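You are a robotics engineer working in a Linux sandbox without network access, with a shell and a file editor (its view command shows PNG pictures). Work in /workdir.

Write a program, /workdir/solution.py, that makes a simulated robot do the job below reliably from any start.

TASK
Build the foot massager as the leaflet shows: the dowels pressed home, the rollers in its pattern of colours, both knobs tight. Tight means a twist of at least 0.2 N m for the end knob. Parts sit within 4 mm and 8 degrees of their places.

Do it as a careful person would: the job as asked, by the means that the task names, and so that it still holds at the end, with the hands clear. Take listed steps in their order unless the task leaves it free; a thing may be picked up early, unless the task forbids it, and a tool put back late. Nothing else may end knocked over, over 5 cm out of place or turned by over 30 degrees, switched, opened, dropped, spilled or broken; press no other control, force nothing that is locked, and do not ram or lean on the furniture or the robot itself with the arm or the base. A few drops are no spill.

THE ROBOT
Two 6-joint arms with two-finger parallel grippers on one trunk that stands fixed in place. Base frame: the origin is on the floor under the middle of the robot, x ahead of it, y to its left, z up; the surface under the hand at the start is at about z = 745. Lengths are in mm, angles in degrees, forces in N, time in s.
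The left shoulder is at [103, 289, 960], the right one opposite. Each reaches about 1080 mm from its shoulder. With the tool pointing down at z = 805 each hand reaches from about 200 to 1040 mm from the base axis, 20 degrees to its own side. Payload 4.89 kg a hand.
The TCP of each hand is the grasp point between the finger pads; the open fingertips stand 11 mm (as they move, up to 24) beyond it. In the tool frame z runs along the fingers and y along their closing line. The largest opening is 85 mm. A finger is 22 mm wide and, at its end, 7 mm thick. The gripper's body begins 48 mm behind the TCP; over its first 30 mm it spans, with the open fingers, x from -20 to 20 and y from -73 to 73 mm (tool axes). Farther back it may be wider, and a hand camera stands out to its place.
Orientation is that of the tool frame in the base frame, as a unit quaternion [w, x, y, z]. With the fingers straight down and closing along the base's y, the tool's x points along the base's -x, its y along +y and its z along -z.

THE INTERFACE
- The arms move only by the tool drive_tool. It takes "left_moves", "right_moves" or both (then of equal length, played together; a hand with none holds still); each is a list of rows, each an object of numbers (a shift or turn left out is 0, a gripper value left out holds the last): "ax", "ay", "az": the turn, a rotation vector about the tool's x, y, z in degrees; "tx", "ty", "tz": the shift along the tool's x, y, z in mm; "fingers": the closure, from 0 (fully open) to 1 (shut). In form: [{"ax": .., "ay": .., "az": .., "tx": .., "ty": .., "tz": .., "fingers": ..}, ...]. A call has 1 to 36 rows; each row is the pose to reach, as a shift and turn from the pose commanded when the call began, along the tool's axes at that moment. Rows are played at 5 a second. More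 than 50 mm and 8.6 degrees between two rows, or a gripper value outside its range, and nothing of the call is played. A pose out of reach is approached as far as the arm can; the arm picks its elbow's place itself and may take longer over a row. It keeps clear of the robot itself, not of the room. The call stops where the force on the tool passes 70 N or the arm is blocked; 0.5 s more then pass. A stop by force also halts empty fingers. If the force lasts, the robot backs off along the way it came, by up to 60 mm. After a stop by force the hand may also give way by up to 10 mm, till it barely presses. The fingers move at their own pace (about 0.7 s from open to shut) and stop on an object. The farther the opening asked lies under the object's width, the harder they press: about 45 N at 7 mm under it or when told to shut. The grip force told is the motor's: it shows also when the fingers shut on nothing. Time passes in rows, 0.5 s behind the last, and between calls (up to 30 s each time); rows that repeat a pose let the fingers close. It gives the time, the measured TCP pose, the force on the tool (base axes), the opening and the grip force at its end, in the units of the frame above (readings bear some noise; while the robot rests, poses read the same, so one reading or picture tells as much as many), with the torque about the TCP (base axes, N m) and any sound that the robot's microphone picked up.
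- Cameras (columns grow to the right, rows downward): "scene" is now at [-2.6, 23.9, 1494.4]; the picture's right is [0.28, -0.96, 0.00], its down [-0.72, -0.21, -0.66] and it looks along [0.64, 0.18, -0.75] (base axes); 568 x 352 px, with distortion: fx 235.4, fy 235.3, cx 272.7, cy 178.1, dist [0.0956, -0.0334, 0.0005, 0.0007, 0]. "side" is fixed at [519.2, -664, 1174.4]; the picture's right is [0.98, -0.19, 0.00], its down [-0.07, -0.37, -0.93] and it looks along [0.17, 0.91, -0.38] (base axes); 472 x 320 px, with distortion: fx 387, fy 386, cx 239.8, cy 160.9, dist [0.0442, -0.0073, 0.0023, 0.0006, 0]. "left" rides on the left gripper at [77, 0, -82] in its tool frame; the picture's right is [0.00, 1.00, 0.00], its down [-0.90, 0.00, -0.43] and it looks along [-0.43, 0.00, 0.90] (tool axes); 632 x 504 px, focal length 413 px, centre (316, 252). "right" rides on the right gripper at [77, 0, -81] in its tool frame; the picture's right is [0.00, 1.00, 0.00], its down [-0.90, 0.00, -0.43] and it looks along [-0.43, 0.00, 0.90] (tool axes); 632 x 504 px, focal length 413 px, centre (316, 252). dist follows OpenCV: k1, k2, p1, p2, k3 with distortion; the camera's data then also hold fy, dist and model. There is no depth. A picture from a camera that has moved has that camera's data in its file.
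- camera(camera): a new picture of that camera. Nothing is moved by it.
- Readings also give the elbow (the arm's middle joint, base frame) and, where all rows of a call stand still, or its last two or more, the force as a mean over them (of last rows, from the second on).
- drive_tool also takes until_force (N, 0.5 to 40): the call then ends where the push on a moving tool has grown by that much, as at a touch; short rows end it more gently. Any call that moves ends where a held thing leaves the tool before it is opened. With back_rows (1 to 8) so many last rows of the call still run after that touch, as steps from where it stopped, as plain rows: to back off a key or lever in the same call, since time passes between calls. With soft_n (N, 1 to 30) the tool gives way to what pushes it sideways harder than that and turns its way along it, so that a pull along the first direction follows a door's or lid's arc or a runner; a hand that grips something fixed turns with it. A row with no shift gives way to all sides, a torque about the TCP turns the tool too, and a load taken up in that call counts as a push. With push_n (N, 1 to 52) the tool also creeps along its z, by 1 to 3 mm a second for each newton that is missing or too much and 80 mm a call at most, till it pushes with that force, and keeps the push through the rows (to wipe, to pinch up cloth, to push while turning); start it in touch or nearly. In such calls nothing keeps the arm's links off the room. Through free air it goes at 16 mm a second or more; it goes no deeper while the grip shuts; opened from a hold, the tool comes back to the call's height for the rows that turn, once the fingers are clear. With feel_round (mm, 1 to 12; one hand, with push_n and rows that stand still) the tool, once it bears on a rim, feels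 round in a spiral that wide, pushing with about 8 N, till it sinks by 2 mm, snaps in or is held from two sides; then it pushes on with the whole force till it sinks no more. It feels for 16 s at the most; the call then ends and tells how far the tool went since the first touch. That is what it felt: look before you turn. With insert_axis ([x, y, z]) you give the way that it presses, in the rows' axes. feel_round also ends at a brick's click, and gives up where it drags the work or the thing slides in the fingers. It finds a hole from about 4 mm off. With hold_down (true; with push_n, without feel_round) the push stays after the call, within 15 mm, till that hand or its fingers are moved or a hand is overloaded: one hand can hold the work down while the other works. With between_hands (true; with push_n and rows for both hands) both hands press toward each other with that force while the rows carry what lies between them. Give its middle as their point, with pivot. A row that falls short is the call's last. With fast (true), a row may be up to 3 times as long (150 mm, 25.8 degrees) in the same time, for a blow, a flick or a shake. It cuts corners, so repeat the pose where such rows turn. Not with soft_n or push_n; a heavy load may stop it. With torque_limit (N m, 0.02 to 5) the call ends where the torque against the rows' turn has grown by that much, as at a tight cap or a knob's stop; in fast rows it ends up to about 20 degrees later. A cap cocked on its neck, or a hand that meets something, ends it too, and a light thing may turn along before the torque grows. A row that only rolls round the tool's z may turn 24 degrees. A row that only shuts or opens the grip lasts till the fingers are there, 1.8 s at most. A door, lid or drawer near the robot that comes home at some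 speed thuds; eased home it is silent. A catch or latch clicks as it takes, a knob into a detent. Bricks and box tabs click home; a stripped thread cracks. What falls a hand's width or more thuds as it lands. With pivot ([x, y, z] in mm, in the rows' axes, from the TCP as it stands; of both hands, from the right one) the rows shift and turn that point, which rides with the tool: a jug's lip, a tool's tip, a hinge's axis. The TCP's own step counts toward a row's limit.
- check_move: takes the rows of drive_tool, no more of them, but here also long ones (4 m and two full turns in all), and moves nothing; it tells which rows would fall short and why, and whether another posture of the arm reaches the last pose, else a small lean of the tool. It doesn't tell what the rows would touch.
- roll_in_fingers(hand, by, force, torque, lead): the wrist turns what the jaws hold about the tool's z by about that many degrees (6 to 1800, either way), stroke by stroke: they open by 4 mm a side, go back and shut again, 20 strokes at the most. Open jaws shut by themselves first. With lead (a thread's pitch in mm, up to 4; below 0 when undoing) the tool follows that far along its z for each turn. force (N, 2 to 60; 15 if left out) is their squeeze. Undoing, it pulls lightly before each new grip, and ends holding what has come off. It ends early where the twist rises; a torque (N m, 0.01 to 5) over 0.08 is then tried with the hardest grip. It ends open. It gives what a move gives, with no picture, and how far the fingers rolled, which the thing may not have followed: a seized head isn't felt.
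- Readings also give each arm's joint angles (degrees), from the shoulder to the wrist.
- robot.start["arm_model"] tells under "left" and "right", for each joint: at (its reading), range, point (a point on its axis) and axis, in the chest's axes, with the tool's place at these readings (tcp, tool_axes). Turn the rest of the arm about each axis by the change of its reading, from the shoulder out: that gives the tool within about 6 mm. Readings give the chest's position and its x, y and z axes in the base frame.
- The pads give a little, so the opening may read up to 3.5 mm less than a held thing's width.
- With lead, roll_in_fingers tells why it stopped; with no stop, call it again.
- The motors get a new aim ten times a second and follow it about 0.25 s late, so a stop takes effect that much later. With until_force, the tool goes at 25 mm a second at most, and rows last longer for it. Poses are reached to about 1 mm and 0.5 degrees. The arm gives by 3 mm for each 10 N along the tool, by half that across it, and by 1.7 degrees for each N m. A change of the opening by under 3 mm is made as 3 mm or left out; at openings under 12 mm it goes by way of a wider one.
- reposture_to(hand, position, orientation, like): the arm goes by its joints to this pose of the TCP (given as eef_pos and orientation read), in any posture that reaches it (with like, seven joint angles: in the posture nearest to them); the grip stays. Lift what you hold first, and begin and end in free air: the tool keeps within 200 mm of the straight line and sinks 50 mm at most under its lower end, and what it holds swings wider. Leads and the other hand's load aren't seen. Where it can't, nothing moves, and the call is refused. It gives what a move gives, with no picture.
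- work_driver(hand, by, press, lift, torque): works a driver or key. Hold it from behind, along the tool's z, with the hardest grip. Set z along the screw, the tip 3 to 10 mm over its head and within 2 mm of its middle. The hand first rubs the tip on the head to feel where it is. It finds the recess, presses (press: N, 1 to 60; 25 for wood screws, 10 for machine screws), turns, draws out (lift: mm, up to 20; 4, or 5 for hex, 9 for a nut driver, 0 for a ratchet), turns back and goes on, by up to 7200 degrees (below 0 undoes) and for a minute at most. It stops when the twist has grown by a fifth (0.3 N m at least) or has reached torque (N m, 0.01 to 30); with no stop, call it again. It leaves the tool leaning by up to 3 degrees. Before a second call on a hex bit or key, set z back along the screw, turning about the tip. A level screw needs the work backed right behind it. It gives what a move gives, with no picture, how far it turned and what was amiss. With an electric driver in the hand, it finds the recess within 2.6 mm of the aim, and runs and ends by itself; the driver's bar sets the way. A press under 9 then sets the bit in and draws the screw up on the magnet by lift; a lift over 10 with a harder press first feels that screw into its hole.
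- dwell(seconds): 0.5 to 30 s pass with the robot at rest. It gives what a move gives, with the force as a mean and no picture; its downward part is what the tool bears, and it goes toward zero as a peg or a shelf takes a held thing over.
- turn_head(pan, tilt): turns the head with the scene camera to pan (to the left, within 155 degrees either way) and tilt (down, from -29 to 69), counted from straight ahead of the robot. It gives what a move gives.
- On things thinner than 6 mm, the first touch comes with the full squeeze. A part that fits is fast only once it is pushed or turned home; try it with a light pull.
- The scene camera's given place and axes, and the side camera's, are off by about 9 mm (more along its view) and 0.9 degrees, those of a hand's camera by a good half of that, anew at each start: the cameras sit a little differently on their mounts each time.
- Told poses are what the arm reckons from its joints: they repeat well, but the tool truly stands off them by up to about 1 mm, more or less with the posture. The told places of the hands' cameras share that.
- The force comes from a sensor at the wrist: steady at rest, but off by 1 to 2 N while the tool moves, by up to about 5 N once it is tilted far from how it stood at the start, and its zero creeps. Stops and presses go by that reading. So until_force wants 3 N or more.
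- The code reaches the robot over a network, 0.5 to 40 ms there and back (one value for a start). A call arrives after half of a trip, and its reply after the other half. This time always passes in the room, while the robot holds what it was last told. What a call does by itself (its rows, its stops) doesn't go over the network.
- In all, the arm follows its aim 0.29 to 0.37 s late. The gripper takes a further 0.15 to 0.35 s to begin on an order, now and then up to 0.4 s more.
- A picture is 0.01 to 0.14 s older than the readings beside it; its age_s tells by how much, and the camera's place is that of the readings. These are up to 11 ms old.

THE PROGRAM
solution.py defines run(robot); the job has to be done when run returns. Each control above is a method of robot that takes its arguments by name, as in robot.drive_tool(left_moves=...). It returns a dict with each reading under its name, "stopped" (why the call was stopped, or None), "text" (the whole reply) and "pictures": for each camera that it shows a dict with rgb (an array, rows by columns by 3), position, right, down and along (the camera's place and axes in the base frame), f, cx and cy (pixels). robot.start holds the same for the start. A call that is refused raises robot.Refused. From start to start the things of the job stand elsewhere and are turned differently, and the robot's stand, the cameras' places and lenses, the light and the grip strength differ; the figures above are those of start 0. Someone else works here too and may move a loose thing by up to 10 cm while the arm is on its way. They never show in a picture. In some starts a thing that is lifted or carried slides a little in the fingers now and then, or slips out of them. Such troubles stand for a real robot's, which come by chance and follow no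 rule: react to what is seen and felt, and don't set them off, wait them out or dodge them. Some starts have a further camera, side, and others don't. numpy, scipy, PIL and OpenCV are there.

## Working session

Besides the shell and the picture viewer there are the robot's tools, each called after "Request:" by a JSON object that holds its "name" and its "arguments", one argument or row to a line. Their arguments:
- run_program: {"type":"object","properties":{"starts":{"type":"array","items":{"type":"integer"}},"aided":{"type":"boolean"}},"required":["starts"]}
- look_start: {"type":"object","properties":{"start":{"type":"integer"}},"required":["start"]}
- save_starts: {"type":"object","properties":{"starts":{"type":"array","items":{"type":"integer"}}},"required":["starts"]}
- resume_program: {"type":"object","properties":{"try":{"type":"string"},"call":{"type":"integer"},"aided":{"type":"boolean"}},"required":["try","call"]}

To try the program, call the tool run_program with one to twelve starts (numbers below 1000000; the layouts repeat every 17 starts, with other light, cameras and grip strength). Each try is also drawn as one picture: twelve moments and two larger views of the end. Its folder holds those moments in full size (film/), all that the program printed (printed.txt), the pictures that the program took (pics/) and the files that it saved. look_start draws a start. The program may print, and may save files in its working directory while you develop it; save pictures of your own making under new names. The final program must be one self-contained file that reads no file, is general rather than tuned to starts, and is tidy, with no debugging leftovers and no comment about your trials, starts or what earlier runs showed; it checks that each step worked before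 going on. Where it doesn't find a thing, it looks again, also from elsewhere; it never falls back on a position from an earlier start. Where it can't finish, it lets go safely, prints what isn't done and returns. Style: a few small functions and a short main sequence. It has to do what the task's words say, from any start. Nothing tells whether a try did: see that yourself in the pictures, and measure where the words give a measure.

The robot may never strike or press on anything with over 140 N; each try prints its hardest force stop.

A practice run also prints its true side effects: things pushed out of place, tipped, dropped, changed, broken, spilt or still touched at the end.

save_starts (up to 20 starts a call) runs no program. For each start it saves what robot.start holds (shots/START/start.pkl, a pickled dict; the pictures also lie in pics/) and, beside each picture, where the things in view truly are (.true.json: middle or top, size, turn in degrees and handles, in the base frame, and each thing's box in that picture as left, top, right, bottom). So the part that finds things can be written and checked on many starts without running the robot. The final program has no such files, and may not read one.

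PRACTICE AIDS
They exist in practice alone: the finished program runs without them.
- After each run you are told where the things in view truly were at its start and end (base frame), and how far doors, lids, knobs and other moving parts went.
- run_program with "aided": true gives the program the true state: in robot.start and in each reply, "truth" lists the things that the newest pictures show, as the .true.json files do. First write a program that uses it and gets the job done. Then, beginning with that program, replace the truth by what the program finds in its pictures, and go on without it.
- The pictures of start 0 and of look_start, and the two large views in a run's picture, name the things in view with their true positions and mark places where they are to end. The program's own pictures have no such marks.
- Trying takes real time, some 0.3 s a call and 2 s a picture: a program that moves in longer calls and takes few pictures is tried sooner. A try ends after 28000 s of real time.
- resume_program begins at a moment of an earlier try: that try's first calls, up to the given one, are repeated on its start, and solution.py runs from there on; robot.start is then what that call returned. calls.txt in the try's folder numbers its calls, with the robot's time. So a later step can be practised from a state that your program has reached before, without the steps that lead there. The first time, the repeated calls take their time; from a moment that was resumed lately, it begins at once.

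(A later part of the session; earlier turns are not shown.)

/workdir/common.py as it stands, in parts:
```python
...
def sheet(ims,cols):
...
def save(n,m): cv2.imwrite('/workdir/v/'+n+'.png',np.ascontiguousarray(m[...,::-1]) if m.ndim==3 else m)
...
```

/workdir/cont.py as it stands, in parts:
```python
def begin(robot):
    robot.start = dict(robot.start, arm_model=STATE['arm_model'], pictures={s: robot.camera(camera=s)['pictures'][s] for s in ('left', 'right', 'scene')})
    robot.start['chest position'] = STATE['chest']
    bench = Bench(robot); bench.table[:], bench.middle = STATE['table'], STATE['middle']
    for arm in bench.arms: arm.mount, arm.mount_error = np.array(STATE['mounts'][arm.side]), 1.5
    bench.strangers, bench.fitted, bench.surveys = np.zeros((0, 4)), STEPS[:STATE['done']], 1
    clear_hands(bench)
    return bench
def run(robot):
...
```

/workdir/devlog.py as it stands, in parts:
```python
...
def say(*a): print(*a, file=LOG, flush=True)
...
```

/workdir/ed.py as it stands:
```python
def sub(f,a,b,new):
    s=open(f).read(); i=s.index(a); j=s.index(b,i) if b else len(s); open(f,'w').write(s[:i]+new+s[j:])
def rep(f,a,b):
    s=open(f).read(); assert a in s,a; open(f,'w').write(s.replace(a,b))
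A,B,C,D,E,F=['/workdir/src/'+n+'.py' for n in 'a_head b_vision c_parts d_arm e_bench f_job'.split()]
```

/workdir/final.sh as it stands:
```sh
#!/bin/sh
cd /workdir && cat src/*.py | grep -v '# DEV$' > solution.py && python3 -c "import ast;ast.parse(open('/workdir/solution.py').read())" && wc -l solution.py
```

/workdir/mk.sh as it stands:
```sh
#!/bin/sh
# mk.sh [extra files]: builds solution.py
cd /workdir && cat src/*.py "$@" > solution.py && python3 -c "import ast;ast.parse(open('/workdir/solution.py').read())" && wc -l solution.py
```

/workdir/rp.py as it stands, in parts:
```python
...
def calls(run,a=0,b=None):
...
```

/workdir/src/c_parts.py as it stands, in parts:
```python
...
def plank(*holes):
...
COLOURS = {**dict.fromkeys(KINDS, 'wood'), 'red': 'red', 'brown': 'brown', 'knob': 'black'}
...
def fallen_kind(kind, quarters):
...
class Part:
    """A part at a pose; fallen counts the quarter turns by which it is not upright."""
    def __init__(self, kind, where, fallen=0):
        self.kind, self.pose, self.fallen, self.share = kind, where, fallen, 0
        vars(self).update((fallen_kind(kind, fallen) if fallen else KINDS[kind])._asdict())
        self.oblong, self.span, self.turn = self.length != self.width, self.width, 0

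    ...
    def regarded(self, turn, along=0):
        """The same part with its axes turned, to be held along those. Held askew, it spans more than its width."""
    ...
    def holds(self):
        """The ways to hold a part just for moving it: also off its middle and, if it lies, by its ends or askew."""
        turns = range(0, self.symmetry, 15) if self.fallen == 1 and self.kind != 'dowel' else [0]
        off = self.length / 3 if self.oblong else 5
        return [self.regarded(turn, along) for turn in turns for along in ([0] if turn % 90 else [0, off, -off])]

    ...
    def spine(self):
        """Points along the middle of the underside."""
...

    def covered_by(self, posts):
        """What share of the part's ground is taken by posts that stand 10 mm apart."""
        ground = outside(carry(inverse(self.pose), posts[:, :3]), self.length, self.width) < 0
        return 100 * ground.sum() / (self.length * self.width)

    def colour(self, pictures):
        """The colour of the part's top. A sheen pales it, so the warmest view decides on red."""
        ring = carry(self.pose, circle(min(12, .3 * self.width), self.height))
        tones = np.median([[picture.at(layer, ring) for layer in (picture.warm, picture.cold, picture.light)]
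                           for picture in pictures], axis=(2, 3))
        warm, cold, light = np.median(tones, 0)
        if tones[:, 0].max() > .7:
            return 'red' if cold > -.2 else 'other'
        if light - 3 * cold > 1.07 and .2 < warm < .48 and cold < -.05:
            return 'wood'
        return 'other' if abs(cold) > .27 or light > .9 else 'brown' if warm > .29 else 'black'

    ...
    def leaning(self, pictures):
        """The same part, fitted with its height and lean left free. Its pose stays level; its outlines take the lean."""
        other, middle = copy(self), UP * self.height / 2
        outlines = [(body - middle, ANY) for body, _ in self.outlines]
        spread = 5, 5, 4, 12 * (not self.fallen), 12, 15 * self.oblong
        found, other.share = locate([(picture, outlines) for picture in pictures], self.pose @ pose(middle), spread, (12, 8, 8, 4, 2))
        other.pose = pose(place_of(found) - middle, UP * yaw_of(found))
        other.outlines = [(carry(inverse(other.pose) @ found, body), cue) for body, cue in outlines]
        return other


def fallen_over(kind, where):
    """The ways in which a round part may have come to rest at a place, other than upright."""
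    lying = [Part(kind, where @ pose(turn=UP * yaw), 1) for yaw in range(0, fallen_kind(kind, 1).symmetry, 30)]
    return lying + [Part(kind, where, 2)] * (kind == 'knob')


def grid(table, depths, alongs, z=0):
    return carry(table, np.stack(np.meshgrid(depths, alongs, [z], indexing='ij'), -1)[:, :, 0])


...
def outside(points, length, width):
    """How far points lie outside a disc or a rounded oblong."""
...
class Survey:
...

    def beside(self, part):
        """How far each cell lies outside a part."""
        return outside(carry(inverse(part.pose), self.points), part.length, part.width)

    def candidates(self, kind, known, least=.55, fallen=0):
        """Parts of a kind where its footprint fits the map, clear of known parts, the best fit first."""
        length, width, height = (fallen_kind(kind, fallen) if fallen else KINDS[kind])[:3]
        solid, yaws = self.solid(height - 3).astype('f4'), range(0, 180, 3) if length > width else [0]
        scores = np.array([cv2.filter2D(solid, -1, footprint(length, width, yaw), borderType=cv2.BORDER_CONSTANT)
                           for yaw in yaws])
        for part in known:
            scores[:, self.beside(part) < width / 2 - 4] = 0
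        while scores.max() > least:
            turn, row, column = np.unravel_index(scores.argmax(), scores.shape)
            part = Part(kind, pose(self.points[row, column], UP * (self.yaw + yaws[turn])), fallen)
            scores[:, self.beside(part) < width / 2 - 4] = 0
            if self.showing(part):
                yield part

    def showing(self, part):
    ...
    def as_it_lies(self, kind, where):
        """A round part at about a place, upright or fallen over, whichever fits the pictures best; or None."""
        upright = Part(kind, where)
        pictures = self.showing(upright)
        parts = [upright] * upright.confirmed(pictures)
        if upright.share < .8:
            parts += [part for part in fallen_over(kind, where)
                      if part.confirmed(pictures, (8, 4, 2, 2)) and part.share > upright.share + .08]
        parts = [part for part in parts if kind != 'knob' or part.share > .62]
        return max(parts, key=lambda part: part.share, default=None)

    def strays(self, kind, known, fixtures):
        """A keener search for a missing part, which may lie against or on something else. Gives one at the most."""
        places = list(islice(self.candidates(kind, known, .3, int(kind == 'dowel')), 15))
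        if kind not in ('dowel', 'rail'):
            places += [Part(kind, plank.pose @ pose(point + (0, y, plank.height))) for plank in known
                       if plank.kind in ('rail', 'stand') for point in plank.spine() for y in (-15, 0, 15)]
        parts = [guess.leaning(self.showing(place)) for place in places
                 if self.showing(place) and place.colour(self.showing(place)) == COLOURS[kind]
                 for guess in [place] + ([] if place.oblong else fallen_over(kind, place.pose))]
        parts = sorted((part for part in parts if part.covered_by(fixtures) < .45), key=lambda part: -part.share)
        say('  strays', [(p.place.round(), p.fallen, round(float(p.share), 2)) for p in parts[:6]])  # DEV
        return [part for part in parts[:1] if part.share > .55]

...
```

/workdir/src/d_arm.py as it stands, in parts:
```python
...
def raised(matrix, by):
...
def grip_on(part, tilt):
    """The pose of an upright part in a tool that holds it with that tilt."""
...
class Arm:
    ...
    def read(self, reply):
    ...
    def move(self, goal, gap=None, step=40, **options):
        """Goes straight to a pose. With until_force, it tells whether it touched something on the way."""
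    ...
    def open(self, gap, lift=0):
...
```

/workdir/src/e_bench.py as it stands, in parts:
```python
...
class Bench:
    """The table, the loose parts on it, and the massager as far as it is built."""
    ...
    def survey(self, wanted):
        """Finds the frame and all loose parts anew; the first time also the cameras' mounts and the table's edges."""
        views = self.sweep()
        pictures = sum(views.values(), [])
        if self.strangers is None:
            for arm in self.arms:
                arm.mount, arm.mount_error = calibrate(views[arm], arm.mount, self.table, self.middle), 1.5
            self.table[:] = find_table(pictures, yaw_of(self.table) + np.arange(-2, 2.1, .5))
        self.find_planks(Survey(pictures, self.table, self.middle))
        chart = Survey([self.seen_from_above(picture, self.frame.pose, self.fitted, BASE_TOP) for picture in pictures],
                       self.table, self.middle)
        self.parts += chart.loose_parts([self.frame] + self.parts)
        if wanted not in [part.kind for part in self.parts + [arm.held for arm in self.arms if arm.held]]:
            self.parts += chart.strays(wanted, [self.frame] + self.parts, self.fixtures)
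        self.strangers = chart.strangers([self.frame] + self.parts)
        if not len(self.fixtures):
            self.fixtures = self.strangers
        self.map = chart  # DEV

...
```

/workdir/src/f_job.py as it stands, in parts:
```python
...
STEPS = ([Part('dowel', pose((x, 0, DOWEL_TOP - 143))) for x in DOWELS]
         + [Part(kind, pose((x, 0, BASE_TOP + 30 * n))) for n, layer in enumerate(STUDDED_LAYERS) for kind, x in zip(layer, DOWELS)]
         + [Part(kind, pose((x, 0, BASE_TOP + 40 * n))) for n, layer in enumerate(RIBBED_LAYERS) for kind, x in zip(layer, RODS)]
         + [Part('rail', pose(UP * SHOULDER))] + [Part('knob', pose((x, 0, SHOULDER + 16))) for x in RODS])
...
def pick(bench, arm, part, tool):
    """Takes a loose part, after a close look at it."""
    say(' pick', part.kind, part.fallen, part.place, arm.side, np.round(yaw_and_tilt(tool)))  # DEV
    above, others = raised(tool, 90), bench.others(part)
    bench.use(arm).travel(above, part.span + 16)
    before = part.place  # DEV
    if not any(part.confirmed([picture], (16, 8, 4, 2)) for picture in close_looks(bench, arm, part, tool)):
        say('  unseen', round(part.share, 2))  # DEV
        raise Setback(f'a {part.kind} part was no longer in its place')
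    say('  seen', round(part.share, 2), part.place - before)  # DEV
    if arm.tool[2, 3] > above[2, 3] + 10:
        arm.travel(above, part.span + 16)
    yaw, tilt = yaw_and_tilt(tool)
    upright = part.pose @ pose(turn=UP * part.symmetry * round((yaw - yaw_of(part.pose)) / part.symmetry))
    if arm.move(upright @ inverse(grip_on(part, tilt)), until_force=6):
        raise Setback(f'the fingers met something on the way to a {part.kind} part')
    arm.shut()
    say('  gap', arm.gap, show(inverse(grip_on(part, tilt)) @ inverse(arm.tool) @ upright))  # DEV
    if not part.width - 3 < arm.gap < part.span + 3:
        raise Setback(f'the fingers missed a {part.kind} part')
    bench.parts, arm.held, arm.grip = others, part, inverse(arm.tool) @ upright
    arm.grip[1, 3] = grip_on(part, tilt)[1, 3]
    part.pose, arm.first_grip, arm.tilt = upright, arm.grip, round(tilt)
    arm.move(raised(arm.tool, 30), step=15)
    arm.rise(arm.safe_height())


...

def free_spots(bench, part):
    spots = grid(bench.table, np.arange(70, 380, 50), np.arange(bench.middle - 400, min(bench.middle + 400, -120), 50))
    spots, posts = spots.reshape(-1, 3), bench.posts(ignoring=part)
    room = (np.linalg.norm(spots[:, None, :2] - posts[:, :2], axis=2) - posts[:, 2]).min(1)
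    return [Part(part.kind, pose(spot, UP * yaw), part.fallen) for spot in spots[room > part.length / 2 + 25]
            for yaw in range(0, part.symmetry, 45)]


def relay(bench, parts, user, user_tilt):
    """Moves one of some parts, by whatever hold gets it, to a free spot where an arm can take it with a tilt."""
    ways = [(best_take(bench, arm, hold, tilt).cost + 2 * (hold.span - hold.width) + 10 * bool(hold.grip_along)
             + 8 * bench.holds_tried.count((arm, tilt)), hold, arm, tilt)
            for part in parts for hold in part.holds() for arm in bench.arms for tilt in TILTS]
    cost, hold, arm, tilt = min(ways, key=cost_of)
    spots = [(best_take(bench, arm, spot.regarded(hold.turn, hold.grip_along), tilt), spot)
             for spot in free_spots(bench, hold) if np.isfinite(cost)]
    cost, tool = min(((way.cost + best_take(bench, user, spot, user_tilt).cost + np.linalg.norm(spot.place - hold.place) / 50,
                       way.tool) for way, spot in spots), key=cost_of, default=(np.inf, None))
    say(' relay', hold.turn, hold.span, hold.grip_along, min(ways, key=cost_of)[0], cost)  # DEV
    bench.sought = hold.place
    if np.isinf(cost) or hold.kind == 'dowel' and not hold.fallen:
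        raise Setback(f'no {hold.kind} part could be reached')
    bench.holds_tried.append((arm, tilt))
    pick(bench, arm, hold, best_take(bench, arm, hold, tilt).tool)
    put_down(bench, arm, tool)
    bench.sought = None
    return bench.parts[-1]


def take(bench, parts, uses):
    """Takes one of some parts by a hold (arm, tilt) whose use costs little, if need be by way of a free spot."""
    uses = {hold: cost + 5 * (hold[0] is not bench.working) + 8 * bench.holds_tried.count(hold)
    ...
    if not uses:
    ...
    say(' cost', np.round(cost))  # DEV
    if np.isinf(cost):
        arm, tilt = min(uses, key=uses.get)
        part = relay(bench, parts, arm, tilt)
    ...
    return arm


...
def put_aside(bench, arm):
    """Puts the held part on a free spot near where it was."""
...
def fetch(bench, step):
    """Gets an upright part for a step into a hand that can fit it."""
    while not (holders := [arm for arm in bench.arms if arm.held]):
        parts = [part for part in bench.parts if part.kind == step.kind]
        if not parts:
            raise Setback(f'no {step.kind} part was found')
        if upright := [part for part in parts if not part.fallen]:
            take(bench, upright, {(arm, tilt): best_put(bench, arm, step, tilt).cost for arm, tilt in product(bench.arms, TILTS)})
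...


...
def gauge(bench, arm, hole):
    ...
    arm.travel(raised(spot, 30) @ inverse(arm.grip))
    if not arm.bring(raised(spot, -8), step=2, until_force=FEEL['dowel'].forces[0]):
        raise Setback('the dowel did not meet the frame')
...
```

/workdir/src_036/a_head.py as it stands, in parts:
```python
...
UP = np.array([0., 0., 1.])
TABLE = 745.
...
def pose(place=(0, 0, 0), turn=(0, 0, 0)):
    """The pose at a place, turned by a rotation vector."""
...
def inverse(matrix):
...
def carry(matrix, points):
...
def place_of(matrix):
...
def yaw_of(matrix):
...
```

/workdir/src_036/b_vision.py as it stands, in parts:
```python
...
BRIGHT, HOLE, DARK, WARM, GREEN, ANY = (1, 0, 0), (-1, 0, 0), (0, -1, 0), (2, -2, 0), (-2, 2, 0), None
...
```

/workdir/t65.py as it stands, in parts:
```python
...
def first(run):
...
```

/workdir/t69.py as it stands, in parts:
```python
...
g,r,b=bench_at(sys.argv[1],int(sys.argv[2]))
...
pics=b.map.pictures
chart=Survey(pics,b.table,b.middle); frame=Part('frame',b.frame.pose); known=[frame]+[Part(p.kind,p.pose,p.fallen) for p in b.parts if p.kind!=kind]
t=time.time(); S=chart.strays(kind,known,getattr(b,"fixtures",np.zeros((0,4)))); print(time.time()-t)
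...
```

View /workdir/v/a.png

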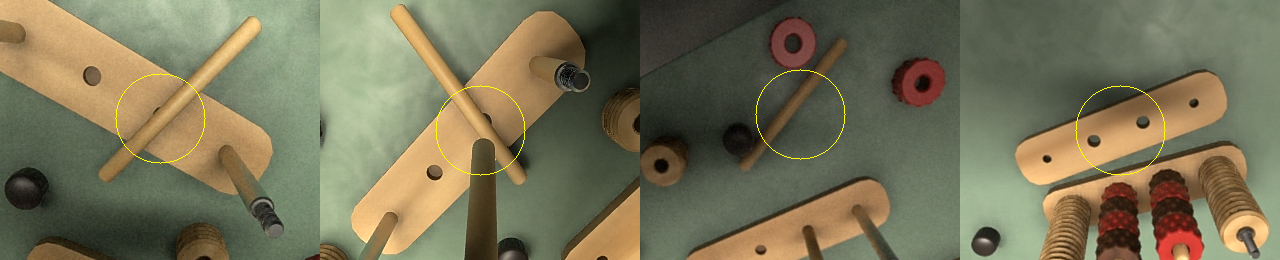

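```bash
cd /workdir && cat > e12.py <<'E'
from ed import *
sub(C,'    def covered_by','    def colour','''    def distance_to(self, points):
        """How far points lie outside the part's ground."""
        return outside(carry(inverse(self.pose), points[..., :3]), self.length, self.width)

    def covered_by(self, posts):
        """What share of the part's ground is taken by posts that stand 10 mm apart."""
        return 100 * (self.distance_to(posts) < 0).sum() / (self.length * self.width)

''')
sub(C,'    def beside','    def candidates','')
s=open(C).read().replace('self.beside(part)','part.distance_to(self.points)'); open(C,'w').write(s)
rep(C,'''        off = self.length / 3 if self.oblong else 5
        return [self.regarded(turn, along) for turn in turns for along in ([0] if turn % 90 else [0, off, -off])]''',
'''        alongs = self.length * np.array([0, .3, -.3, .44, -.44] if self.oblong else [0, .15, -.15])
        return [self.regarded(turn, along) for turn in turns for along in ([0] if turn % 90 else alongs)]''')
sub(C,'def fallen_over','def grid','''def ways_to_rest(kind, where):
    """How a round part may have come to rest at a place."""
    if kind == 'dowel':
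        return [Part(kind, where @ pose(turn=UP * yaw), 1) for yaw in range(0, 180, 15)]
    lying = [Part(kind, where @ pose(turn=UP * yaw), 1) for yaw in range(0, fallen_kind(kind, 1).symmetry, 30)]
    return [Part(kind, where)] + lying + [Part(kind, where, 2)] * (kind == 'knob')


''')
rep(C,'''        upright = Part(kind, where)
        pictures''','''        upright, *fallen = ways_to_rest(kind, where)
        pictures''')
rep(C,'''            parts += [part for part in fallen_over(kind, where)
                      if part''','''            parts += [part for part in fallen if part''')
sub(C,'        places = list(islice','        parts = sorted((part','''        found = list(islice(self.candidates(kind, known, .3, int(kind == 'dowel')), 15))
        places = [part.pose for part in found if not part.oblong]
        places += [plank.pose @ pose(point + (0, y, plank.height)) for plank in known if kind != 'rail'
                   if plank.kind in ('frame', 'rail', 'stand') for point in plank.spine() for y in (-18, 0, 18)]
        guesses = [part for part in found if part.oblong] + [part for place in places for part in ways_to_rest(kind, place)]
        parts = [guess.leaning(pictures) for guess in guesses
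                 if (pictures := self.showing(guess)) and guess.colour(pictures) == COLOURS[kind]]
''')
rep(E,'''        if wanted not in [part.kind for part in self.parts + [arm.held for arm in self.arms if arm.held]]:
''','''        kinds = [part.kind for part in self.parts + self.fitted + [arm.held for arm in self.arms if arm.held]]
        if kinds.count(wanted) < [step.kind for step in STEPS].count(wanted):
''')
sub(F,'def free_spots','def relay','''def free_spots(bench, part):
    places = grid(bench.table, np.arange(70, 380, 50), np.arange(bench.middle - 400, min(bench.middle + 400, -120), 50))
    spots = [Part(part.kind, pose(place, UP * yaw), part.fallen)
             for place in places.reshape(-1, 3) for yaw in range(0, part.symmetry, 45)]
    posts = bench.posts(ignoring=part)
    return [spot for spot in spots if (spot.distance_to(posts) - posts[:, 2]).min() > 22]


''')
rep(F,"10 * bool(hold.grip_along)","abs(hold.grip_along)")
rep(F,'''        if upright := [part''','''        parts = [part for part in parts if bench.frame.distance_to(part.place) < 15] or parts
        if upright := [part''')
rep(F,'''"""Gets an upright part for a step into a hand that can fit it."""''','''"""Gets an upright part for a step into a hand that can fit it. One that has fallen onto the frame comes first."""''')
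rep(F,"raised(spot, -8), step=2","raised(spot, -18), step=2")
E
python3 e12.py; sed -i 's/if p.kind!=kind\]/if p.kind!=kind or kind=="dowel" and not p.fallen]/' t69.py; python3 t69.py 039_start102 151 dowel | cut -c1-330; cp v/a.png v/b.png; python3 t69.py 039_start101 66 dowel | cut -c1-330; python3 -c "
import cv2,numpy as np
cv2.imwrite('/workdir/v/a.png',np.vstack([cv2.imread('/workdir/v/b.png'),cv2.imread('/workdir/v/a.png')]))"
```

```text
  strays [(array([563., 222., 745.]), 1, 0.64), (array([701., 139., 752.]), 1, 0.49), (array([701., 185., 753.]), 1, 0.49), (array([701., 144., 752.]), 1, 0.48), (array([701., 132., 752.]), 1, 0.48), (array([701., 132., 752.]), 1, 0.48)]
25.731482982635498
22 [(2, 0, 12, 0, 'left', 0), (3, 0, 12, 0, 'right', 0), (6, 0, 12, 0, 'left', 7), (7, 0, 12, 0, 'right', -7), (8, 0, 12, 0, 'right', 7), (9, 0, 12, 0, 'left', -7), (9, 0, 12, 0, 'left', 14), (10, 0, 12, 0, 'right', -14)] 0.09584307670593262
  strays [(array([502., 139., 761.]), 1, 0.71), (array([502., 139., 761.]), 1, 0.7), (array([502., 142., 756.]), 1, 0.6), (array([502., 142., 756.]), 1, 0.6), (array([502., 138., 756.]), 1, 0.57), (array([501., 138., 757.]), 1, 0.57)]
31.103973388671875
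68 [(0, 0, 12, -63, 'left', 0), (3, 0, 12, -63, 'right', 0), (4, 0, 12, -63, 'left', -7), (4, 0, 12, -63, 'left', 7), (5, 0, 12, 63, 'right', 0), (6, 0, 12, -63, 'right', -7), (6, 0, 12, -63, 'right', 7), (7, 0, 12, -63, 'left', -14)] 0.18758034706115723
```

View /workdir/v/a.png

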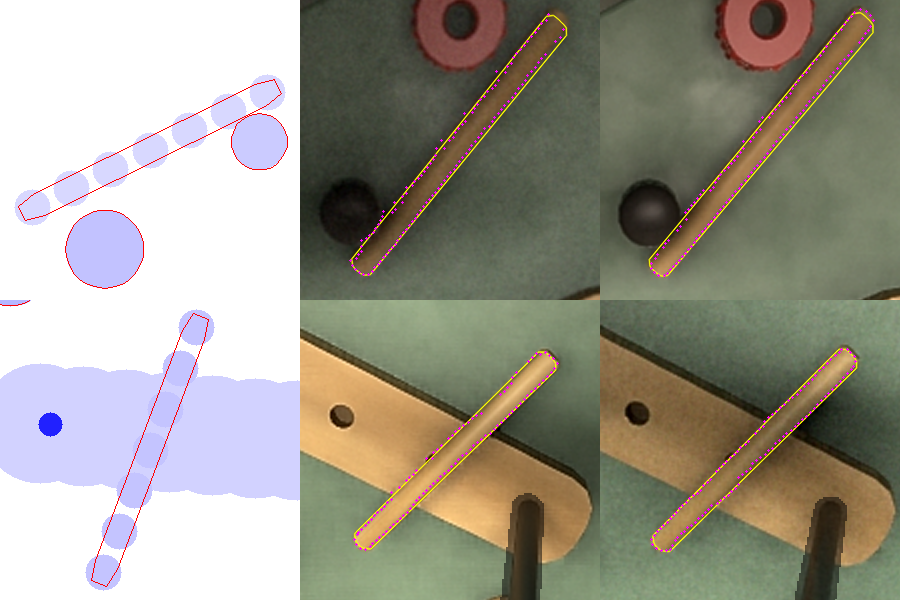

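```bash
cd /workdir && cat > e13.py <<'E'
from ed import *
rep(C,"outlines = [(body - middle, ANY) for body, _ in self.outlines]","outlines = [(body - middle, ANY if self.place[2] > TABLE + 8 else cue) for body, cue in self.outlines]")
rep(C,'''        parts = sorted((part for part in parts if part.covered_by(fixtures) < .45), key=lambda part: -part.share)
''','''        parts = [part for part in parts if part.covered_by(fixtures) < .45 and not any(other.contains(part.place) for other in known)]
        parts.sort(key=lambda part: -part.share)
''')
rep(C,'''    def covered_by''','''    def contains(self, point):
        return self.distance_to(point) < 0 and point[2] < self.place[2] + self.height - 5

    def covered_by''')
E
python3 e13.py; python3 t69.py 039_start102 151 dowel | head -1| cut -c1-200; grep -n "SETBACK" runs/039_start100/log.txt | head -3; python3 mkstate.py 039_start101 36 st101.py; python3 mkstate.py 039_start102 123 st102.py
```

```text
  strays [(array([563., 222., 742.]), 1, 0.93), (array([656., 142., 761.]), 1, 0.46), (array([794., 279., 757.]), 1, 0.46), (array([656., 142., 761.]), 1, 0.46), (array([794., 273., 756.]), 1, 0.46), 
119:SETBACK 227 a brown part slipped out of the fingers
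250:SETBACK 472 a rail part slipped out of the fingers
258:SETBACK 501 no rail part could be reached
diverged at 36
diverged at 123
```

```bash
cd /workdir && cat > e14.py <<'E'
from ed import *
rep(C,'''        other.pose = pose(place_of(found) - middle, UP * yaw_of(found))
''','''        lowest = max(TABLE, carry(found, outlines[0][0])[:, 2].min() - self.height * (self.kind == 'rail'))
        other.pose, other.leans = pose([*found[:2, 3], lowest], UP * yaw_of(found)), found[2, 2] < math.cos(math.radians(4))
''')
rep(C,"self.kind, self.pose, self.fallen, self.share = kind, where, fallen, 0","self.kind, self.pose, self.fallen, self.leans, self.share = kind, where, fallen, False, 0")
rep(F,'''    if np.isinf(cost):
        arm, tilt = min(uses''','''    if np.isinf(cost) or part.leans:
        arm, tilt = min(uses''')
rep(F,'''    if arm.move(upright @ inverse(grip_on(part, tilt)), until_force=6):
''','''    tool = upright @ inverse(grip_on(part, tilt))
    if arm.move(tool, until_force=6) and arm.tool[2, 3] > tool[2, 3] + 4:
''')
rep(F,'''    while not (holders''','''    for arm in bench.arms:
        if arm.held and arm.held.fallen:
            put_aside(bench, arm)
    while not (holders''')
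E
python3 e14.py; python3 mkstate.py 039_start100 472 st100.py; ./mk.sh st101.py cont.py devlog.py
```

```text
diverged at 472
1375 solution.py
```

Request:
{"name": "resume_program", "arguments": {
  "try": "runs/039_start101",
  "call": 36
}}

```text
start 101: the program ran to its end; ended at 318 s after 148 calls; force stops 0; side effects: none; picture: runs/040_start101/film.png
truly, at the start (base frame, mm): massager frame middle [510.0, 108.0, 827.0], turned -94.0 degrees; ribbed roller middle [498.0, 345.0, 765.0], turned -91.0 degrees; ribbed roller middle [682.0, 397.0, 765.0], turned 122.0 degrees; ribbed roller middle [388.0, -80.0, 765.0], turned -173.0 degrees; brown studded roller middle [407.0, 36.0, 760.0], turned -35.0 degrees; red studded roller middle [576.0, 316.0, 760.0], turned 154.0 degrees; brown studded roller middle [402.0, -179.0, 760.0], turned 179.0 degrees; red studded roller middle [687.0, -192.0, 760.0], turned 9.0 degrees; red studded roller middle [728.0, 216.0, 760.0], turned 92.0 degrees; brown studded roller middle [476.0, -143.0, 760.0], turned -178.0 degrees; red studded roller middle [393.0, 221.0, 760.0], turned -110.0 degrees; brown studded roller middle [404.0, 309.0, 760.0], turned -135.0 degrees; ribbed roller middle [594.0, 209.0, 765.0], turned -137.0 degrees; ribbed roller middle [489.0, -52.0, 765.0], turned 8.0 degrees; ribbed roller middle [548.0, -158.0, 765.0], turned -48.0 degrees; side rail middle [665.0, 195.0, 753.0], turned -90.0 degrees
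truly, at the end (base frame, mm): massager frame middle [510.0, 108.0, 827.0], turned -94.0 degrees; ribbed roller middle [498.0, 345.0, 765.0], turned -91.0 degrees; ribbed roller middle [682.0, 397.0, 765.0], turned 122.0 degrees; ribbed roller middle [388.0, -80.0, 765.0], turned -173.0 degrees; brown studded roller middle [407.0, 36.0, 760.0], turned -35.0 degrees; red studded roller middle [576.0, 316.0, 760.0], turned 154.0 degrees; brown studded roller middle [402.0, -179.0, 760.0], turned 179.0 degrees; red studded roller middle [687.0, -192.0, 760.0], turned 9.0 degrees; red studded roller middle [728.0, 216.0, 760.0], turned 92.0 degrees; brown studded roller middle [476.0, -143.0, 760.0], turned -178.0 degrees; red studded roller middle [393.0, 221.0, 760.0], turned -110.0 degrees; brown studded roller middle [404.0, 309.0, 760.0], turned -135.0 degrees; ribbed roller middle [594.0, 209.0, 765.0], turned -137.0 degrees; ribbed roller middle [489.0, -52.0, 765.0], turned 8.0 degrees; ribbed roller middle [548.0, -158.0, 765.0], turned -48.0 degrees; side rail middle [665.0, 195.0, 753.0], turned -90.0 degrees
True
```

```bash
cd /workdir && cut -c1-150 runs/040_start101/log.txt | grep -vE "planks|frame|press|pinch" | head -30; ./mk.sh st102.py cont.py devlog.py
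```

```text
  strays [(array([502., 139., 761.]), 1, 0.7), (array([503., 139., 759.]), 1, 0.67), (array([516., 134., 759.]), 1, 0.59), (array([526., 130., 758.]),
  survey {'rail': 1, 'stand': 1, 'dowel': 2, 'ribbed': 6, 'red': 4, 'brown': 4, 'knob': 2}
 cost 60.0
 pick dowel 1 [501.59 139.24 760.61] right [-21.  50.]
  seen 0.74 [0.64 0.06 0.  ]
  gap 11.9 [-0.5 -0.6  0.7 -0.2  0.2  0.2]
  grip dowel 0.92 [ 0.  -0.1  0.  -0.   1.1  0. ]
 put [ 41. -40.] at [511.81 135.04 752.14]
  gauge 1.4 [1.1 0.9 2.6]
  grip dowel 1.0 [-0.  -0.1 -1.4  0.2  1.1  0. ]
  try True [ 0.8  0.2  2.2  0.  -0.4 -0.1] z 9.3 [ 0.2 -0.6 11.3]
   ! 52 171 drive_tool snap 
  try False [ 2.1  0.2 -1.8  0.2 -0.6 -0.1] z 5.3 [ 1.   0.9 13.7]
  on 0.83 [-0.2  0.2 -0.8 -0.4 -0.3 -0. ]
  touch [ 0.56  0.27 -0.3 ] [0.7 0.5 1.6]
 cost 11.0
 pick dowel 0 [ 635.55 -118.97  749.  ] right [22. -0.]
  seen 0.78 [1.15 0.48 0.  ]
  gap 11.9 [ 0.5 -0.7 -0.2 -0.2  0.  -0.1]
  grip dowel 0.94 [ 0.  -0.4  0.   0.1  0.3  0. ]
 put [41. -0.] at [508.32  80.91 752.46]
  gauge -0.5 [0.2 0.2 1.3]
  grip dowel 0.87 [ 0.  -0.3  0.5  0.   0.6  0. ]
  try True [ 0.4 -0.3  3.5 -0.2  0.3 -0.1] z 11.0 [1.4 0.1 1.2]
  try True [ 1.  -0.3  3.4 -0.2  0.  -0.1] z 10.9 [-0.3 -1.  15.2]
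  on 0.84 [-0.5  0.3  0.1  0.4  0.5 -0. ]
  touch [0.7  0.2  5.79] [1.3 0.5 1.2]
   ! 121 276 drive_tool snap 
1375 solution.py
```

Request:
{"name": "resume_program", "arguments": {
  "try": "runs/039_start102",
  "call": 123
}}

```text
start 102: the program ran to its end; ended at 400 s after 105 calls; force stops 0; side effects: none; picture: runs/041_start102/film.png
truly, at the start (base frame, mm): massager frame middle [680.0, 165.0, 827.0], turned -90.0 degrees; ribbed roller middle [554.0, 96.0, 765.0], turned -57.0 degrees; ribbed roller middle [883.0, 184.0, 765.0], turned -158.0 degrees; ribbed roller middle [618.0, -5.0, 765.0], turned -3.0 degrees; brown studded roller middle [608.0, 498.0, 760.0], turned -134.0 degrees; red studded roller middle [513.0, 244.0, 760.0], turned 142.0 degrees; brown studded roller middle [592.0, -176.0, 760.0], turned 179.0 degrees; red studded roller middle [895.0, -115.0, 760.0], turned 80.0 degrees; red studded roller middle [588.0, 334.0, 760.0], turned 95.0 degrees; brown studded roller middle [639.0, -114.0, 760.0], turned 4.0 degrees; red studded roller middle [552.0, -93.0, 760.0], turned -72.0 degrees; brown studded roller middle [788.0, 448.0, 760.0], turned -118.0 degrees; ribbed roller middle [675.0, 421.0, 765.0], turned -11.0 degrees; ribbed roller middle [705.0, -34.0, 765.0], turned -117.0 degrees; ribbed roller middle [751.0, 176.0, 765.0], turned -105.0 degrees; side rail middle [815.0, 245.0, 753.0], turned -90.0 degrees
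truly, at the end (base frame, mm): massager frame middle [680.0, 165.0, 827.0], turned -90.0 degrees; ribbed roller middle [554.0, 96.0, 765.0], turned -57.0 degrees; ribbed roller middle [883.0, 184.0, 765.0], turned -158.0 degrees; ribbed roller middle [618.0, -5.0, 765.0], turned -3.0 degrees; brown studded roller middle [608.0, 498.0, 760.0], turned -134.0 degrees; red studded roller middle [513.0, 244.0, 760.0], turned 142.0 degrees; brown studded roller middle [592.0, -176.0, 760.0], turned 179.0 degrees; red studded roller middle [895.0, -115.0, 760.0], turned 80.0 degrees; red studded roller middle [588.0, 334.0, 760.0], turned 95.0 degrees; brown studded roller middle [639.0, -114.0, 760.0], turned 4.0 degrees; red studded roller middle [552.0, -93.0, 760.0], turned -72.0 degrees; brown studded roller middle [788.0, 448.0, 760.0], turned -118.0 degrees; ribbed roller middle [675.0, 421.0, 765.0], turned -11.0 degrees; ribbed roller middle [705.0, -34.0, 765.0], turned -117.0 degrees; ribbed roller middle [751.0, 176.0, 765.0], turned -105.0 degrees; side rail middle [815.0, 245.0, 753.0], turned -90.0 degrees
True
```

```bash
cd /workdir && cut -c1-150 runs/041_start102/log.txt | grep -vE "planks|frame|press|pinch" | head -30; ./mk.sh st100.py cont.py devlog.py
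```

```text
  strays [(array([562., 223., 745.]), 1, 0.79), (array([994.,  30., 745.]), 1, 0.26), (array([843., 201., 748.]), 1, 0.26), (array([848., 187., 759.])
  survey {'rail': 1, 'stand': 1, 'red': 4, 'ribbed': 6, 'brown': 4, 'knob': 2, 'dowel': 1}
 cost inf
 relay 0 12.0 0.0 3.6219951098888092 51.87106212110774
 pick dowel 1 [561.82 222.94 745.  ] left [-63.  -0.]
  seen 0.96 [0.14 0.52 0.  ]
  gap 12.0 [ 0.   0.  -0.4 -0.1 -0.1 -0. ]
  down dowel [ 702.9 -102.6  744.8   -0.2    0.2  -45. ] [0.4 1.  1.3]
 pick dowel 1 [ 702.88 -102.61  745.  ] right [-45.  50.]
  seen 0.97 [-3.03 -5.05  0.  ]
  gap 11.6 [ 0.1  0.3  0.6 -0.2 -0.   0. ]
  grip dowel 0.96 [-0.   0.   0.   0.3  0.8  0. ]
 put [ -0. -40.] at [678.57 138.29 751.58]
  gauge 2.1 [ 1.1  1.4 -1.5]
  grip dowel 0.94 [-0.  -0.1 -2.1 -0.1  0.3  0. ]
  try True [ 1.3 -0.2  2.5 -0.2 -0.5  0.1] z 9.1 [-0.2  0.1  7.1]
  try False [ 1.7  1.6 -0.4  0.3 -0.6 -0. ] z 6.1 [ 0.2  0.1 11.4]
   ! 64 339 drive_tool snap 
  on 0.98 [-0.   0.3 -0.2  0.1  0.4  0. ]
  touch [0.33 0.55 0.4 ] [ 0.3 -0.1  1.5]
1375 solution.py
```

Request:
{"name": "resume_program", "arguments": {
  "try": "runs/039_start100",
  "call": 472
}}

```text
start 100: the program ran to its end; ended at 958 s after 73 calls; force stops 0; side effects: none; picture: runs/042_start100/film.png
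truly, at the start (base frame, mm): massager frame middle [746.0, 152.0, 827.0], turned 107.0 degrees; ribbed roller middle [617.0, 63.0, 765.0], turned 157.0 degrees; ribbed roller middle [643.0, 200.0, 765.0], turned -95.0 degrees; ribbed roller middle [578.0, -111.0, 765.0], turned -120.0 degrees; brown studded roller middle [624.0, 306.0, 760.0], turned -178.0 degrees; red studded roller middle [581.0, 389.0, 760.0], turned 139.0 degrees; brown studded roller middle [669.0, -10.0, 760.0], turned -50.0 degrees; red studded roller middle [740.0, -64.0, 760.0], turned 156.0 degrees; red studded roller middle [563.0, 222.0, 760.0], turned -172.0 degrees; brown studded roller middle [802.0, -198.0, 760.0], turned -87.0 degrees; red studded roller middle [857.0, 31.0, 760.0], turned 2.0 degrees; brown studded roller middle [729.0, 401.0, 760.0], turned -116.0 degrees; ribbed roller middle [735.0, 478.0, 765.0], turned 128.0 degrees; ribbed roller middle [558.0, -3.0, 765.0], turned 111.0 degrees; ribbed roller middle [893.0, -227.0, 765.0], turned 34.0 degrees; side rail middle [922.0, 164.0, 753.0], turned -90.0 degrees
truly, at the end (base frame, mm): massager frame middle [745.0, 155.0, 827.0], turned 107.0 degrees; ribbed roller middle [769.0, 78.0, 781.0], turned 117.0 degrees; ribbed roller middle [721.0, 233.0, 781.0], turned -106.0 degrees; ribbed roller middle [769.0, 78.0, 821.0], turned -134.0 degrees; brown studded roller middle [753.0, 129.0, 806.0], turned 157.0 degrees; red studded roller middle [753.0, 129.0, 836.0], turned 84.0 degrees; brown studded roller middle [737.0, 181.0, 776.0], turned -37.0 degrees; red studded roller middle [737.0, 180.0, 806.0], turned 163.0 degrees; red studded roller middle [752.0, 129.0, 776.0], turned 171.0 degrees; brown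 studded roller middle [737.0, 180.0, 836.0], turned -11.0 degrees; red studded roller middle [737.0, 181.0, 866.0], turned -25.0 degrees; brown studded roller middle [753.0, 130.0, 866.0], turned 35.0 degrees; ribbed roller middle [721.0, 232.0, 861.0], turned -4.0 degrees; ribbed roller middle [722.0, 233.0, 821.0], turned 89.0 degrees; ribbed roller middle [769.0, 78.0, 861.0], turned 112.0 degrees; side rail middle [746.0, 155.0, 891.0], turned -73.0 degrees
True
```

```bash
cd /workdir && cut -c1-150 runs/042_start100/log.txt | grep -vE "planks|frame|press|pinch" | head -30
```

```text
  survey {'rail': 1, 'stand': 1, 'knob': 2}
 cost inf
 relay 0 54.0 -99.44 121.35854031745077 14.371394341305454
 pick rail 0 [677.37 127.51 745.  ] left [-68. -21.]
  seen 0.98 [0.24 2.17 0.  ]
  gap 54.0 [ 0.4 -0.   0.8  0.1 -0.3  0. ]
  down rail [598.7  72.2 745.7   0.3  -0.1  -0.1] [-0.8  0.1  0. ]
 pick rail 0 [598.66  72.19 745.  ] left [-0. -0.]
  seen 0.92 [-0.04 -0.29  0.  ]
  gap 54.0 [-0.2 -0.2 -0.5  0.  -0.  -0.1]
  grip rail 0.91 [ 0.2 -0.1 -0.6  0.1 -0.6  0.1]
  grip rail 0.89 [ 0.2 -0.  -0.6  0.2 -0.5  0.2]
  grip rail 0.87 [ 0.2 -0.1 -0.6  0.1 -0.4  0.1]
  grip rail 0.78 [ 0.2 -0.1 -0.6  0.1 -0.5  0. ]
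 put [-73.  -0.] at [745.3  156.49 883.37]
  try True [ 0.4  0.1 -1.2 -0.1 -0.3 -0.1] z 137.2 [-0.2 -0.1 -0.4]
  try False [ 0.5  0.1 -1.2 -0.1 -0.3 -0.1] z 137.2 [-0.5  0.9  2.5]
  on 1.0 [-0.   0.  -0.1  0.   0.   0. ]
```

```bash
cd /workdir && cp -r src src_042
./final.sh && grep -nE "say\(|show\(|true_frame|DEV" solution.py; python3 -c "
import importlib.util as u
s=u.spec_from_file_location('s','/workdir/solution.py'); m=u.module_from_spec(s); s.loader.exec_module(m); print('imports ok')"
```

```text
1298 solution.py
imports ok
```

Request:
{"name": "run_program", "arguments": {
  "starts": [104,105]
}}

```text
start 104: the program ran to its end; ended at 410 s after 265 calls; force stops 0; side effects: none; picture: runs/043_start104/film.png
truly, at the start (base frame, mm): massager frame middle [781.0, 204.0, 827.0], turned -89.0 degrees; ribbed roller middle [659.0, 349.0, 765.0], turned 117.0 degrees; ribbed roller middle [715.0, 603.0, 765.0], turned -2.0 degrees; ribbed roller middle [843.0, -49.0, 765.0], turned -134.0 degrees; brown studded roller middle [714.0, 540.0, 760.0], turned 81.0 degrees; red studded roller middle [828.0, 435.0, 760.0], turned 114.0 degrees; brown studded roller middle [928.0, 125.0, 760.0], turned -41.0 degrees; red studded roller middle [709.0, 4.0, 760.0], turned 168.0 degrees; red studded roller middle [755.0, 414.0, 760.0], turned -148.0 degrees; brown studded roller middle [730.0, -142.0, 760.0], turned -152.0 degrees; red studded roller middle [673.0, 200.0, 760.0], turned 44.0 degrees; brown studded roller middle [632.0, 460.0, 760.0], turned -13.0 degrees; ribbed roller middle [829.0, 529.0, 765.0], turned 136.0 degrees; ribbed roller middle [674.0, 136.0, 765.0], turned -178.0 degrees; ribbed roller middle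 [638.0, 13.0, 765.0], turned 98.0 degrees; side rail middle [908.0, 282.0, 753.0], turned 59.0 degrees
truly, at the end (base frame, mm): massager frame middle [781.0, 204.0, 827.0], turned -89.0 degrees; ribbed roller middle [659.0, 349.0, 765.0], turned 117.0 degrees; ribbed roller middle [715.0, 603.0, 765.0], turned -2.0 degrees; ribbed roller middle [843.0, -49.0, 765.0], turned -134.0 degrees; brown studded roller middle [714.0, 540.0, 760.0], turned 81.0 degrees; red studded roller middle [828.0, 435.0, 760.0], turned 114.0 degrees; brown studded roller middle [928.0, 125.0, 760.0], turned -41.0 degrees; red studded roller middle [709.0, 4.0, 760.0], turned 168.0 degrees; red studded roller middle [755.0, 414.0, 760.0], turned -148.0 degrees; brown studded roller middle [730.0, -142.0, 760.0], turned -152.0 degrees; red studded roller middle [673.0, 200.0, 760.0], turned 44.0 degrees; brown studded roller middle [632.0, 460.0, 760.0], turned -13.0 degrees; ribbed roller middle [829.0, 529.0, 765.0], turned 136.0 degrees; ribbed roller middle [674.0, 136.0, 765.0], turned -178.0 degrees; ribbed roller middle [638.0, 13.0, 765.0], turned 98.0 degrees; side rail middle [908.0, 282.0, 753.0], turned 59.0 degrees
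Setback: the frame and the rail were not both found
Setback: the frame and the rail were not both found
Setback: a hand camera could not be calibrated
Setback: a hand camera could not be calibrated
Setback: the frame and the rail were not both found
Setback: a hand camera could not be calibrated
Setback: a hand camera saw too little to be calibrated
Setback: the frame and the rail were not both found
Setback: a hand camera could not be calibrated
Setback: the frame and the rail were not both found
Not done: dowel, dowel, brown, red, red, brown, brown, red, red, brown, ribbed, ribbed, ribbed, ribbed, ribbed, ribbed, rail, knob, knob

start 105: the program ran to its end; ended at 1798 s after 1152 calls; force stops 0; side effects: none; picture: runs/043_start105/film.png
truly, at the start (base frame, mm): massager frame middle [755.0, 146.0, 827.0], turned -93.0 degrees; ribbed roller middle [766.0, 306.0, 765.0], turned -163.0 degrees; ribbed roller middle [846.0, 282.0, 765.0], turned -105.0 degrees; ribbed roller middle [725.0, -32.0, 765.0], turned -123.0 degrees; brown studded roller middle [759.0, 399.0, 760.0], turned 57.0 degrees; red studded roller middle [628.0, -36.0, 760.0], turned 74.0 degrees; brown studded roller middle [938.0, -15.0, 760.0], turned -18.0 degrees; red studded roller middle [645.0, -124.0, 760.0], turned 105.0 degrees; red studded roller middle [985.0, 150.0, 760.0], turned -100.0 degrees; brown studded roller middle [789.0, -155.0, 760.0], turned 162.0 degrees; red studded roller middle [723.0, -129.0, 760.0], turned -152.0 degrees; brown studded roller middle [743.0, 522.0, 760.0], turned -55.0 degrees; ribbed roller middle [687.0, 314.0, 765.0], turned -45.0 degrees; ribbed roller middle [660.0, 242.0, 765.0], turned 114.0 degrees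; ribbed roller middle [797.0, -6.0, 765.0], turned -180.0 degrees; side rail middle [915.0, 195.0, 753.0], turned -90.0 degrees
truly, at the end (base frame, mm): massager frame middle [757.0, 145.0, 827.0], turned -90.0 degrees; ribbed roller middle [758.0, 226.0, 821.0], turned 124.0 degrees; ribbed roller middle [757.0, 64.0, 781.0], turned -163.0 degrees; ribbed roller middle [758.0, 226.0, 861.0], turned -153.0 degrees; brown studded roller middle [757.0, 172.0, 776.0], turned 38.0 degrees; red studded roller middle [758.0, 117.0, 776.0], turned 148.0 degrees; brown studded roller middle [758.0, 172.0, 836.0], turned 19.0 degrees; red studded roller middle [757.0, 171.0, 806.0], turned 92.0 degrees; red studded roller middle [758.0, 172.0, 866.0], turned -144.0 degrees; brown studded roller middle [757.0, 117.0, 806.0], turned -157.0 degrees; red studded roller middle [758.0, 117.0, 836.0], turned -104.0 degrees; brown studded roller middle [758.0, 117.0, 866.0], turned 95.0 degrees; ribbed roller middle [757.0, 63.0, 821.0], turned -105.0 degrees; ribbed roller middle [757.0, 226.0, 781.0], turned 43.0 degrees; ribbed roller middle [756.0, 64.0, 861.0], turned 134.0 degrees; side rail middle [758.0, 145.0, 891.0], turned -90.0 degrees
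Setback: the fingers missed a red part
Setback: the dowel was out of reach
```

```bash
cd /workdir
ls runs/043_start104/pics | grep png | head -20; python3 - <<'E'
from common import *
fs=sorted(glob.glob('/workdir/runs/043_start104/pics/*.png'))
ims=[cv2.resize(cv2.imread(f)[...,::-1],(316,252),interpolation=cv2.INTER_AREA) for f in fs[:16]]
save('a',sheet(ims,4))
E
```

```text
000_left.png
000_right.png
000_scene.png
000_side.png
004_left.png
006_left.png
008_left.png
011_left.png
013_left.png
015_left.png
019_right.png
022_right.png
024_right.png
026_right.png
029_right.png
031_right.png
035_left.png
038_left.png
040_left.png
042_left.png
```

View /workdir/v/a.png

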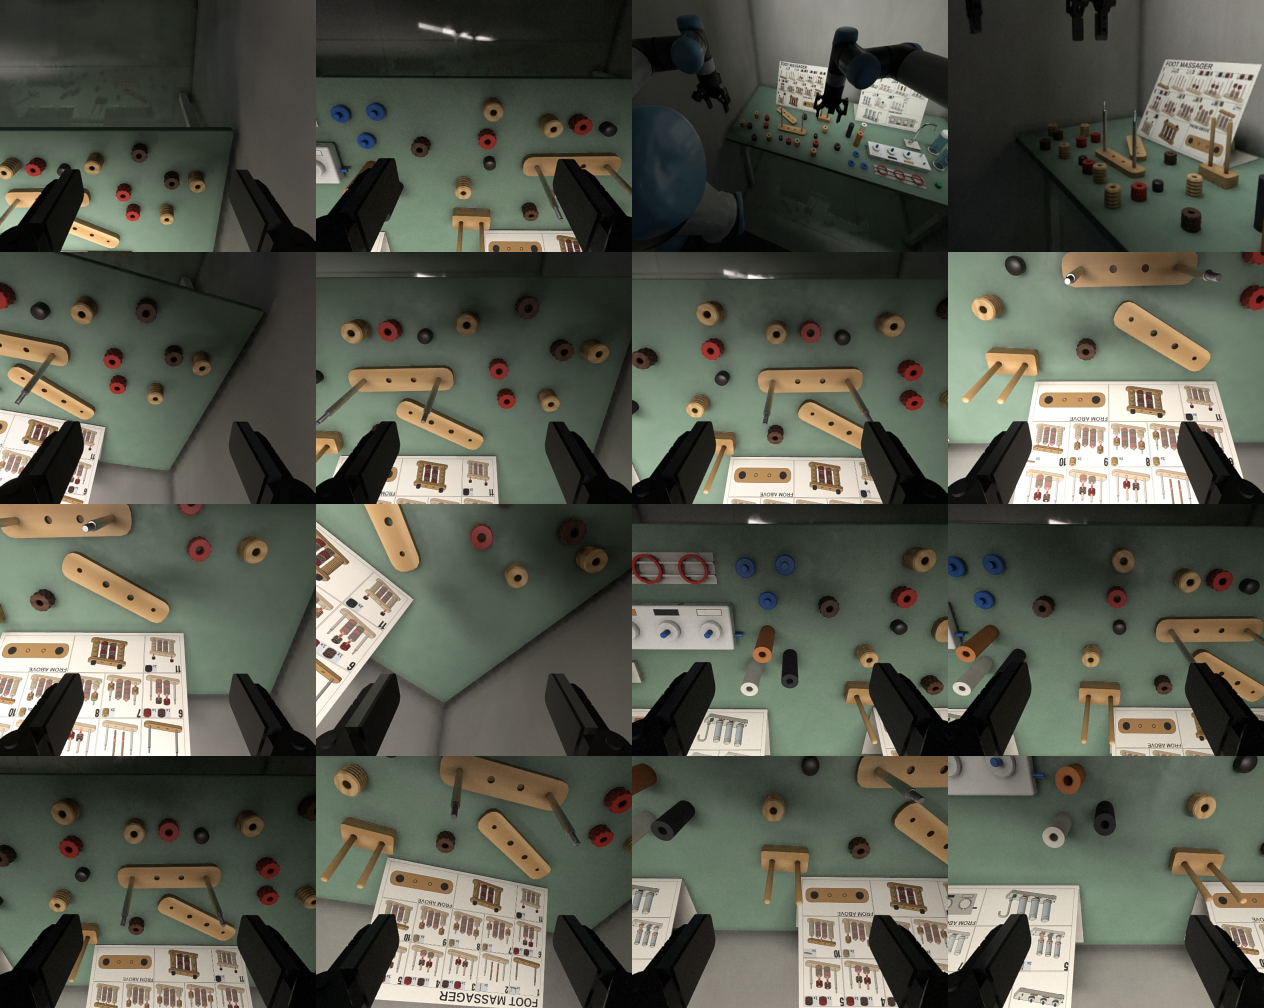

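```bash
cd /workdir && cat runs/043_start104/pics/004_left.json | cut -c1-600; echo; cat > t72.py <<'E'
# first survey of a clean run, from its pics folder
from dev import *
run=sys.argv[1]; D=f'/workdir/runs/{run}/pics/'
def data(f):
    d=json.load(open(f[:-4]+'.json')); d['rgb']=cv2.imread(f)[...,::-1].copy(); return d
def load(run_calls=(1,32)):
    fs=[f for f in sorted(glob.glob(D+'*.png')) if run_calls[0]<=int(f.split('/')[-1][:3])<=run_calls[1]]
    return fs
print(open(f'/workdir/runs/{run}/calls.txt').read()[:700])
E
python3 t72.py 043_start104
```

```text
{"position": [489.8, 445.3, 1140.4], "right": [-0.2584, 0.966, -0.0], "down": [0.7492, 0.2004, 0.6313], "along": [0.6099, 0.1631, -0.7756], "f": 413.3, "cx": 316.0, "cy": 252.0, "age_s": 0.02}

1 5.0 s drive_tool
2 6.7 s drive_tool
3 6.7 s camera
4 8.3 s drive_tool
5 8.3 s camera
6 10.2 s drive_tool
7 10.2 s camera
8 12.1 s drive_tool
9 12.1 s camera
10 14.0 s drive_tool
11 14.0 s camera
12 16.1 s drive_tool
13 16.1 s camera
14 20.4 s drive_tool
15 24.1 s drive_tool
16 24.1 s camera
17 26.2 s drive_tool
18 26.2 s camera
19 28.3 s drive_tool
20 28.3 s camera
21 30.0 s drive_tool
22 30.0 s camera
23 31.9 s drive_tool
24 31.9 s camera
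25 34.0 s drive_tool
26 34.0 s camera
27 41.7 s drive_tool
28 46.0 s drive_tool
29 46.0 s camera
30 47.5 s drive_tool
31 47.5 s camera
32 49.5 s drive_tool
33 49.5 s camera
34 51.2 s drive_tool
35 51.2 s camera
36 53.0 s drive_tool
37 53.1 s camera
38 54
```

```bash
cd /workdir && cat > surv.py <<'E'

def run(robot):
    bench = Bench(robot)
    try:
        bench.survey('dowel')
        say('  survey', dict(__import__('collections').Counter(p.kind for p in bench.parts)))
    except Setback as e: say('SETBACK', e)
E
./mk.sh surv.py devlog.py
```

```text
1366 solution.py
```

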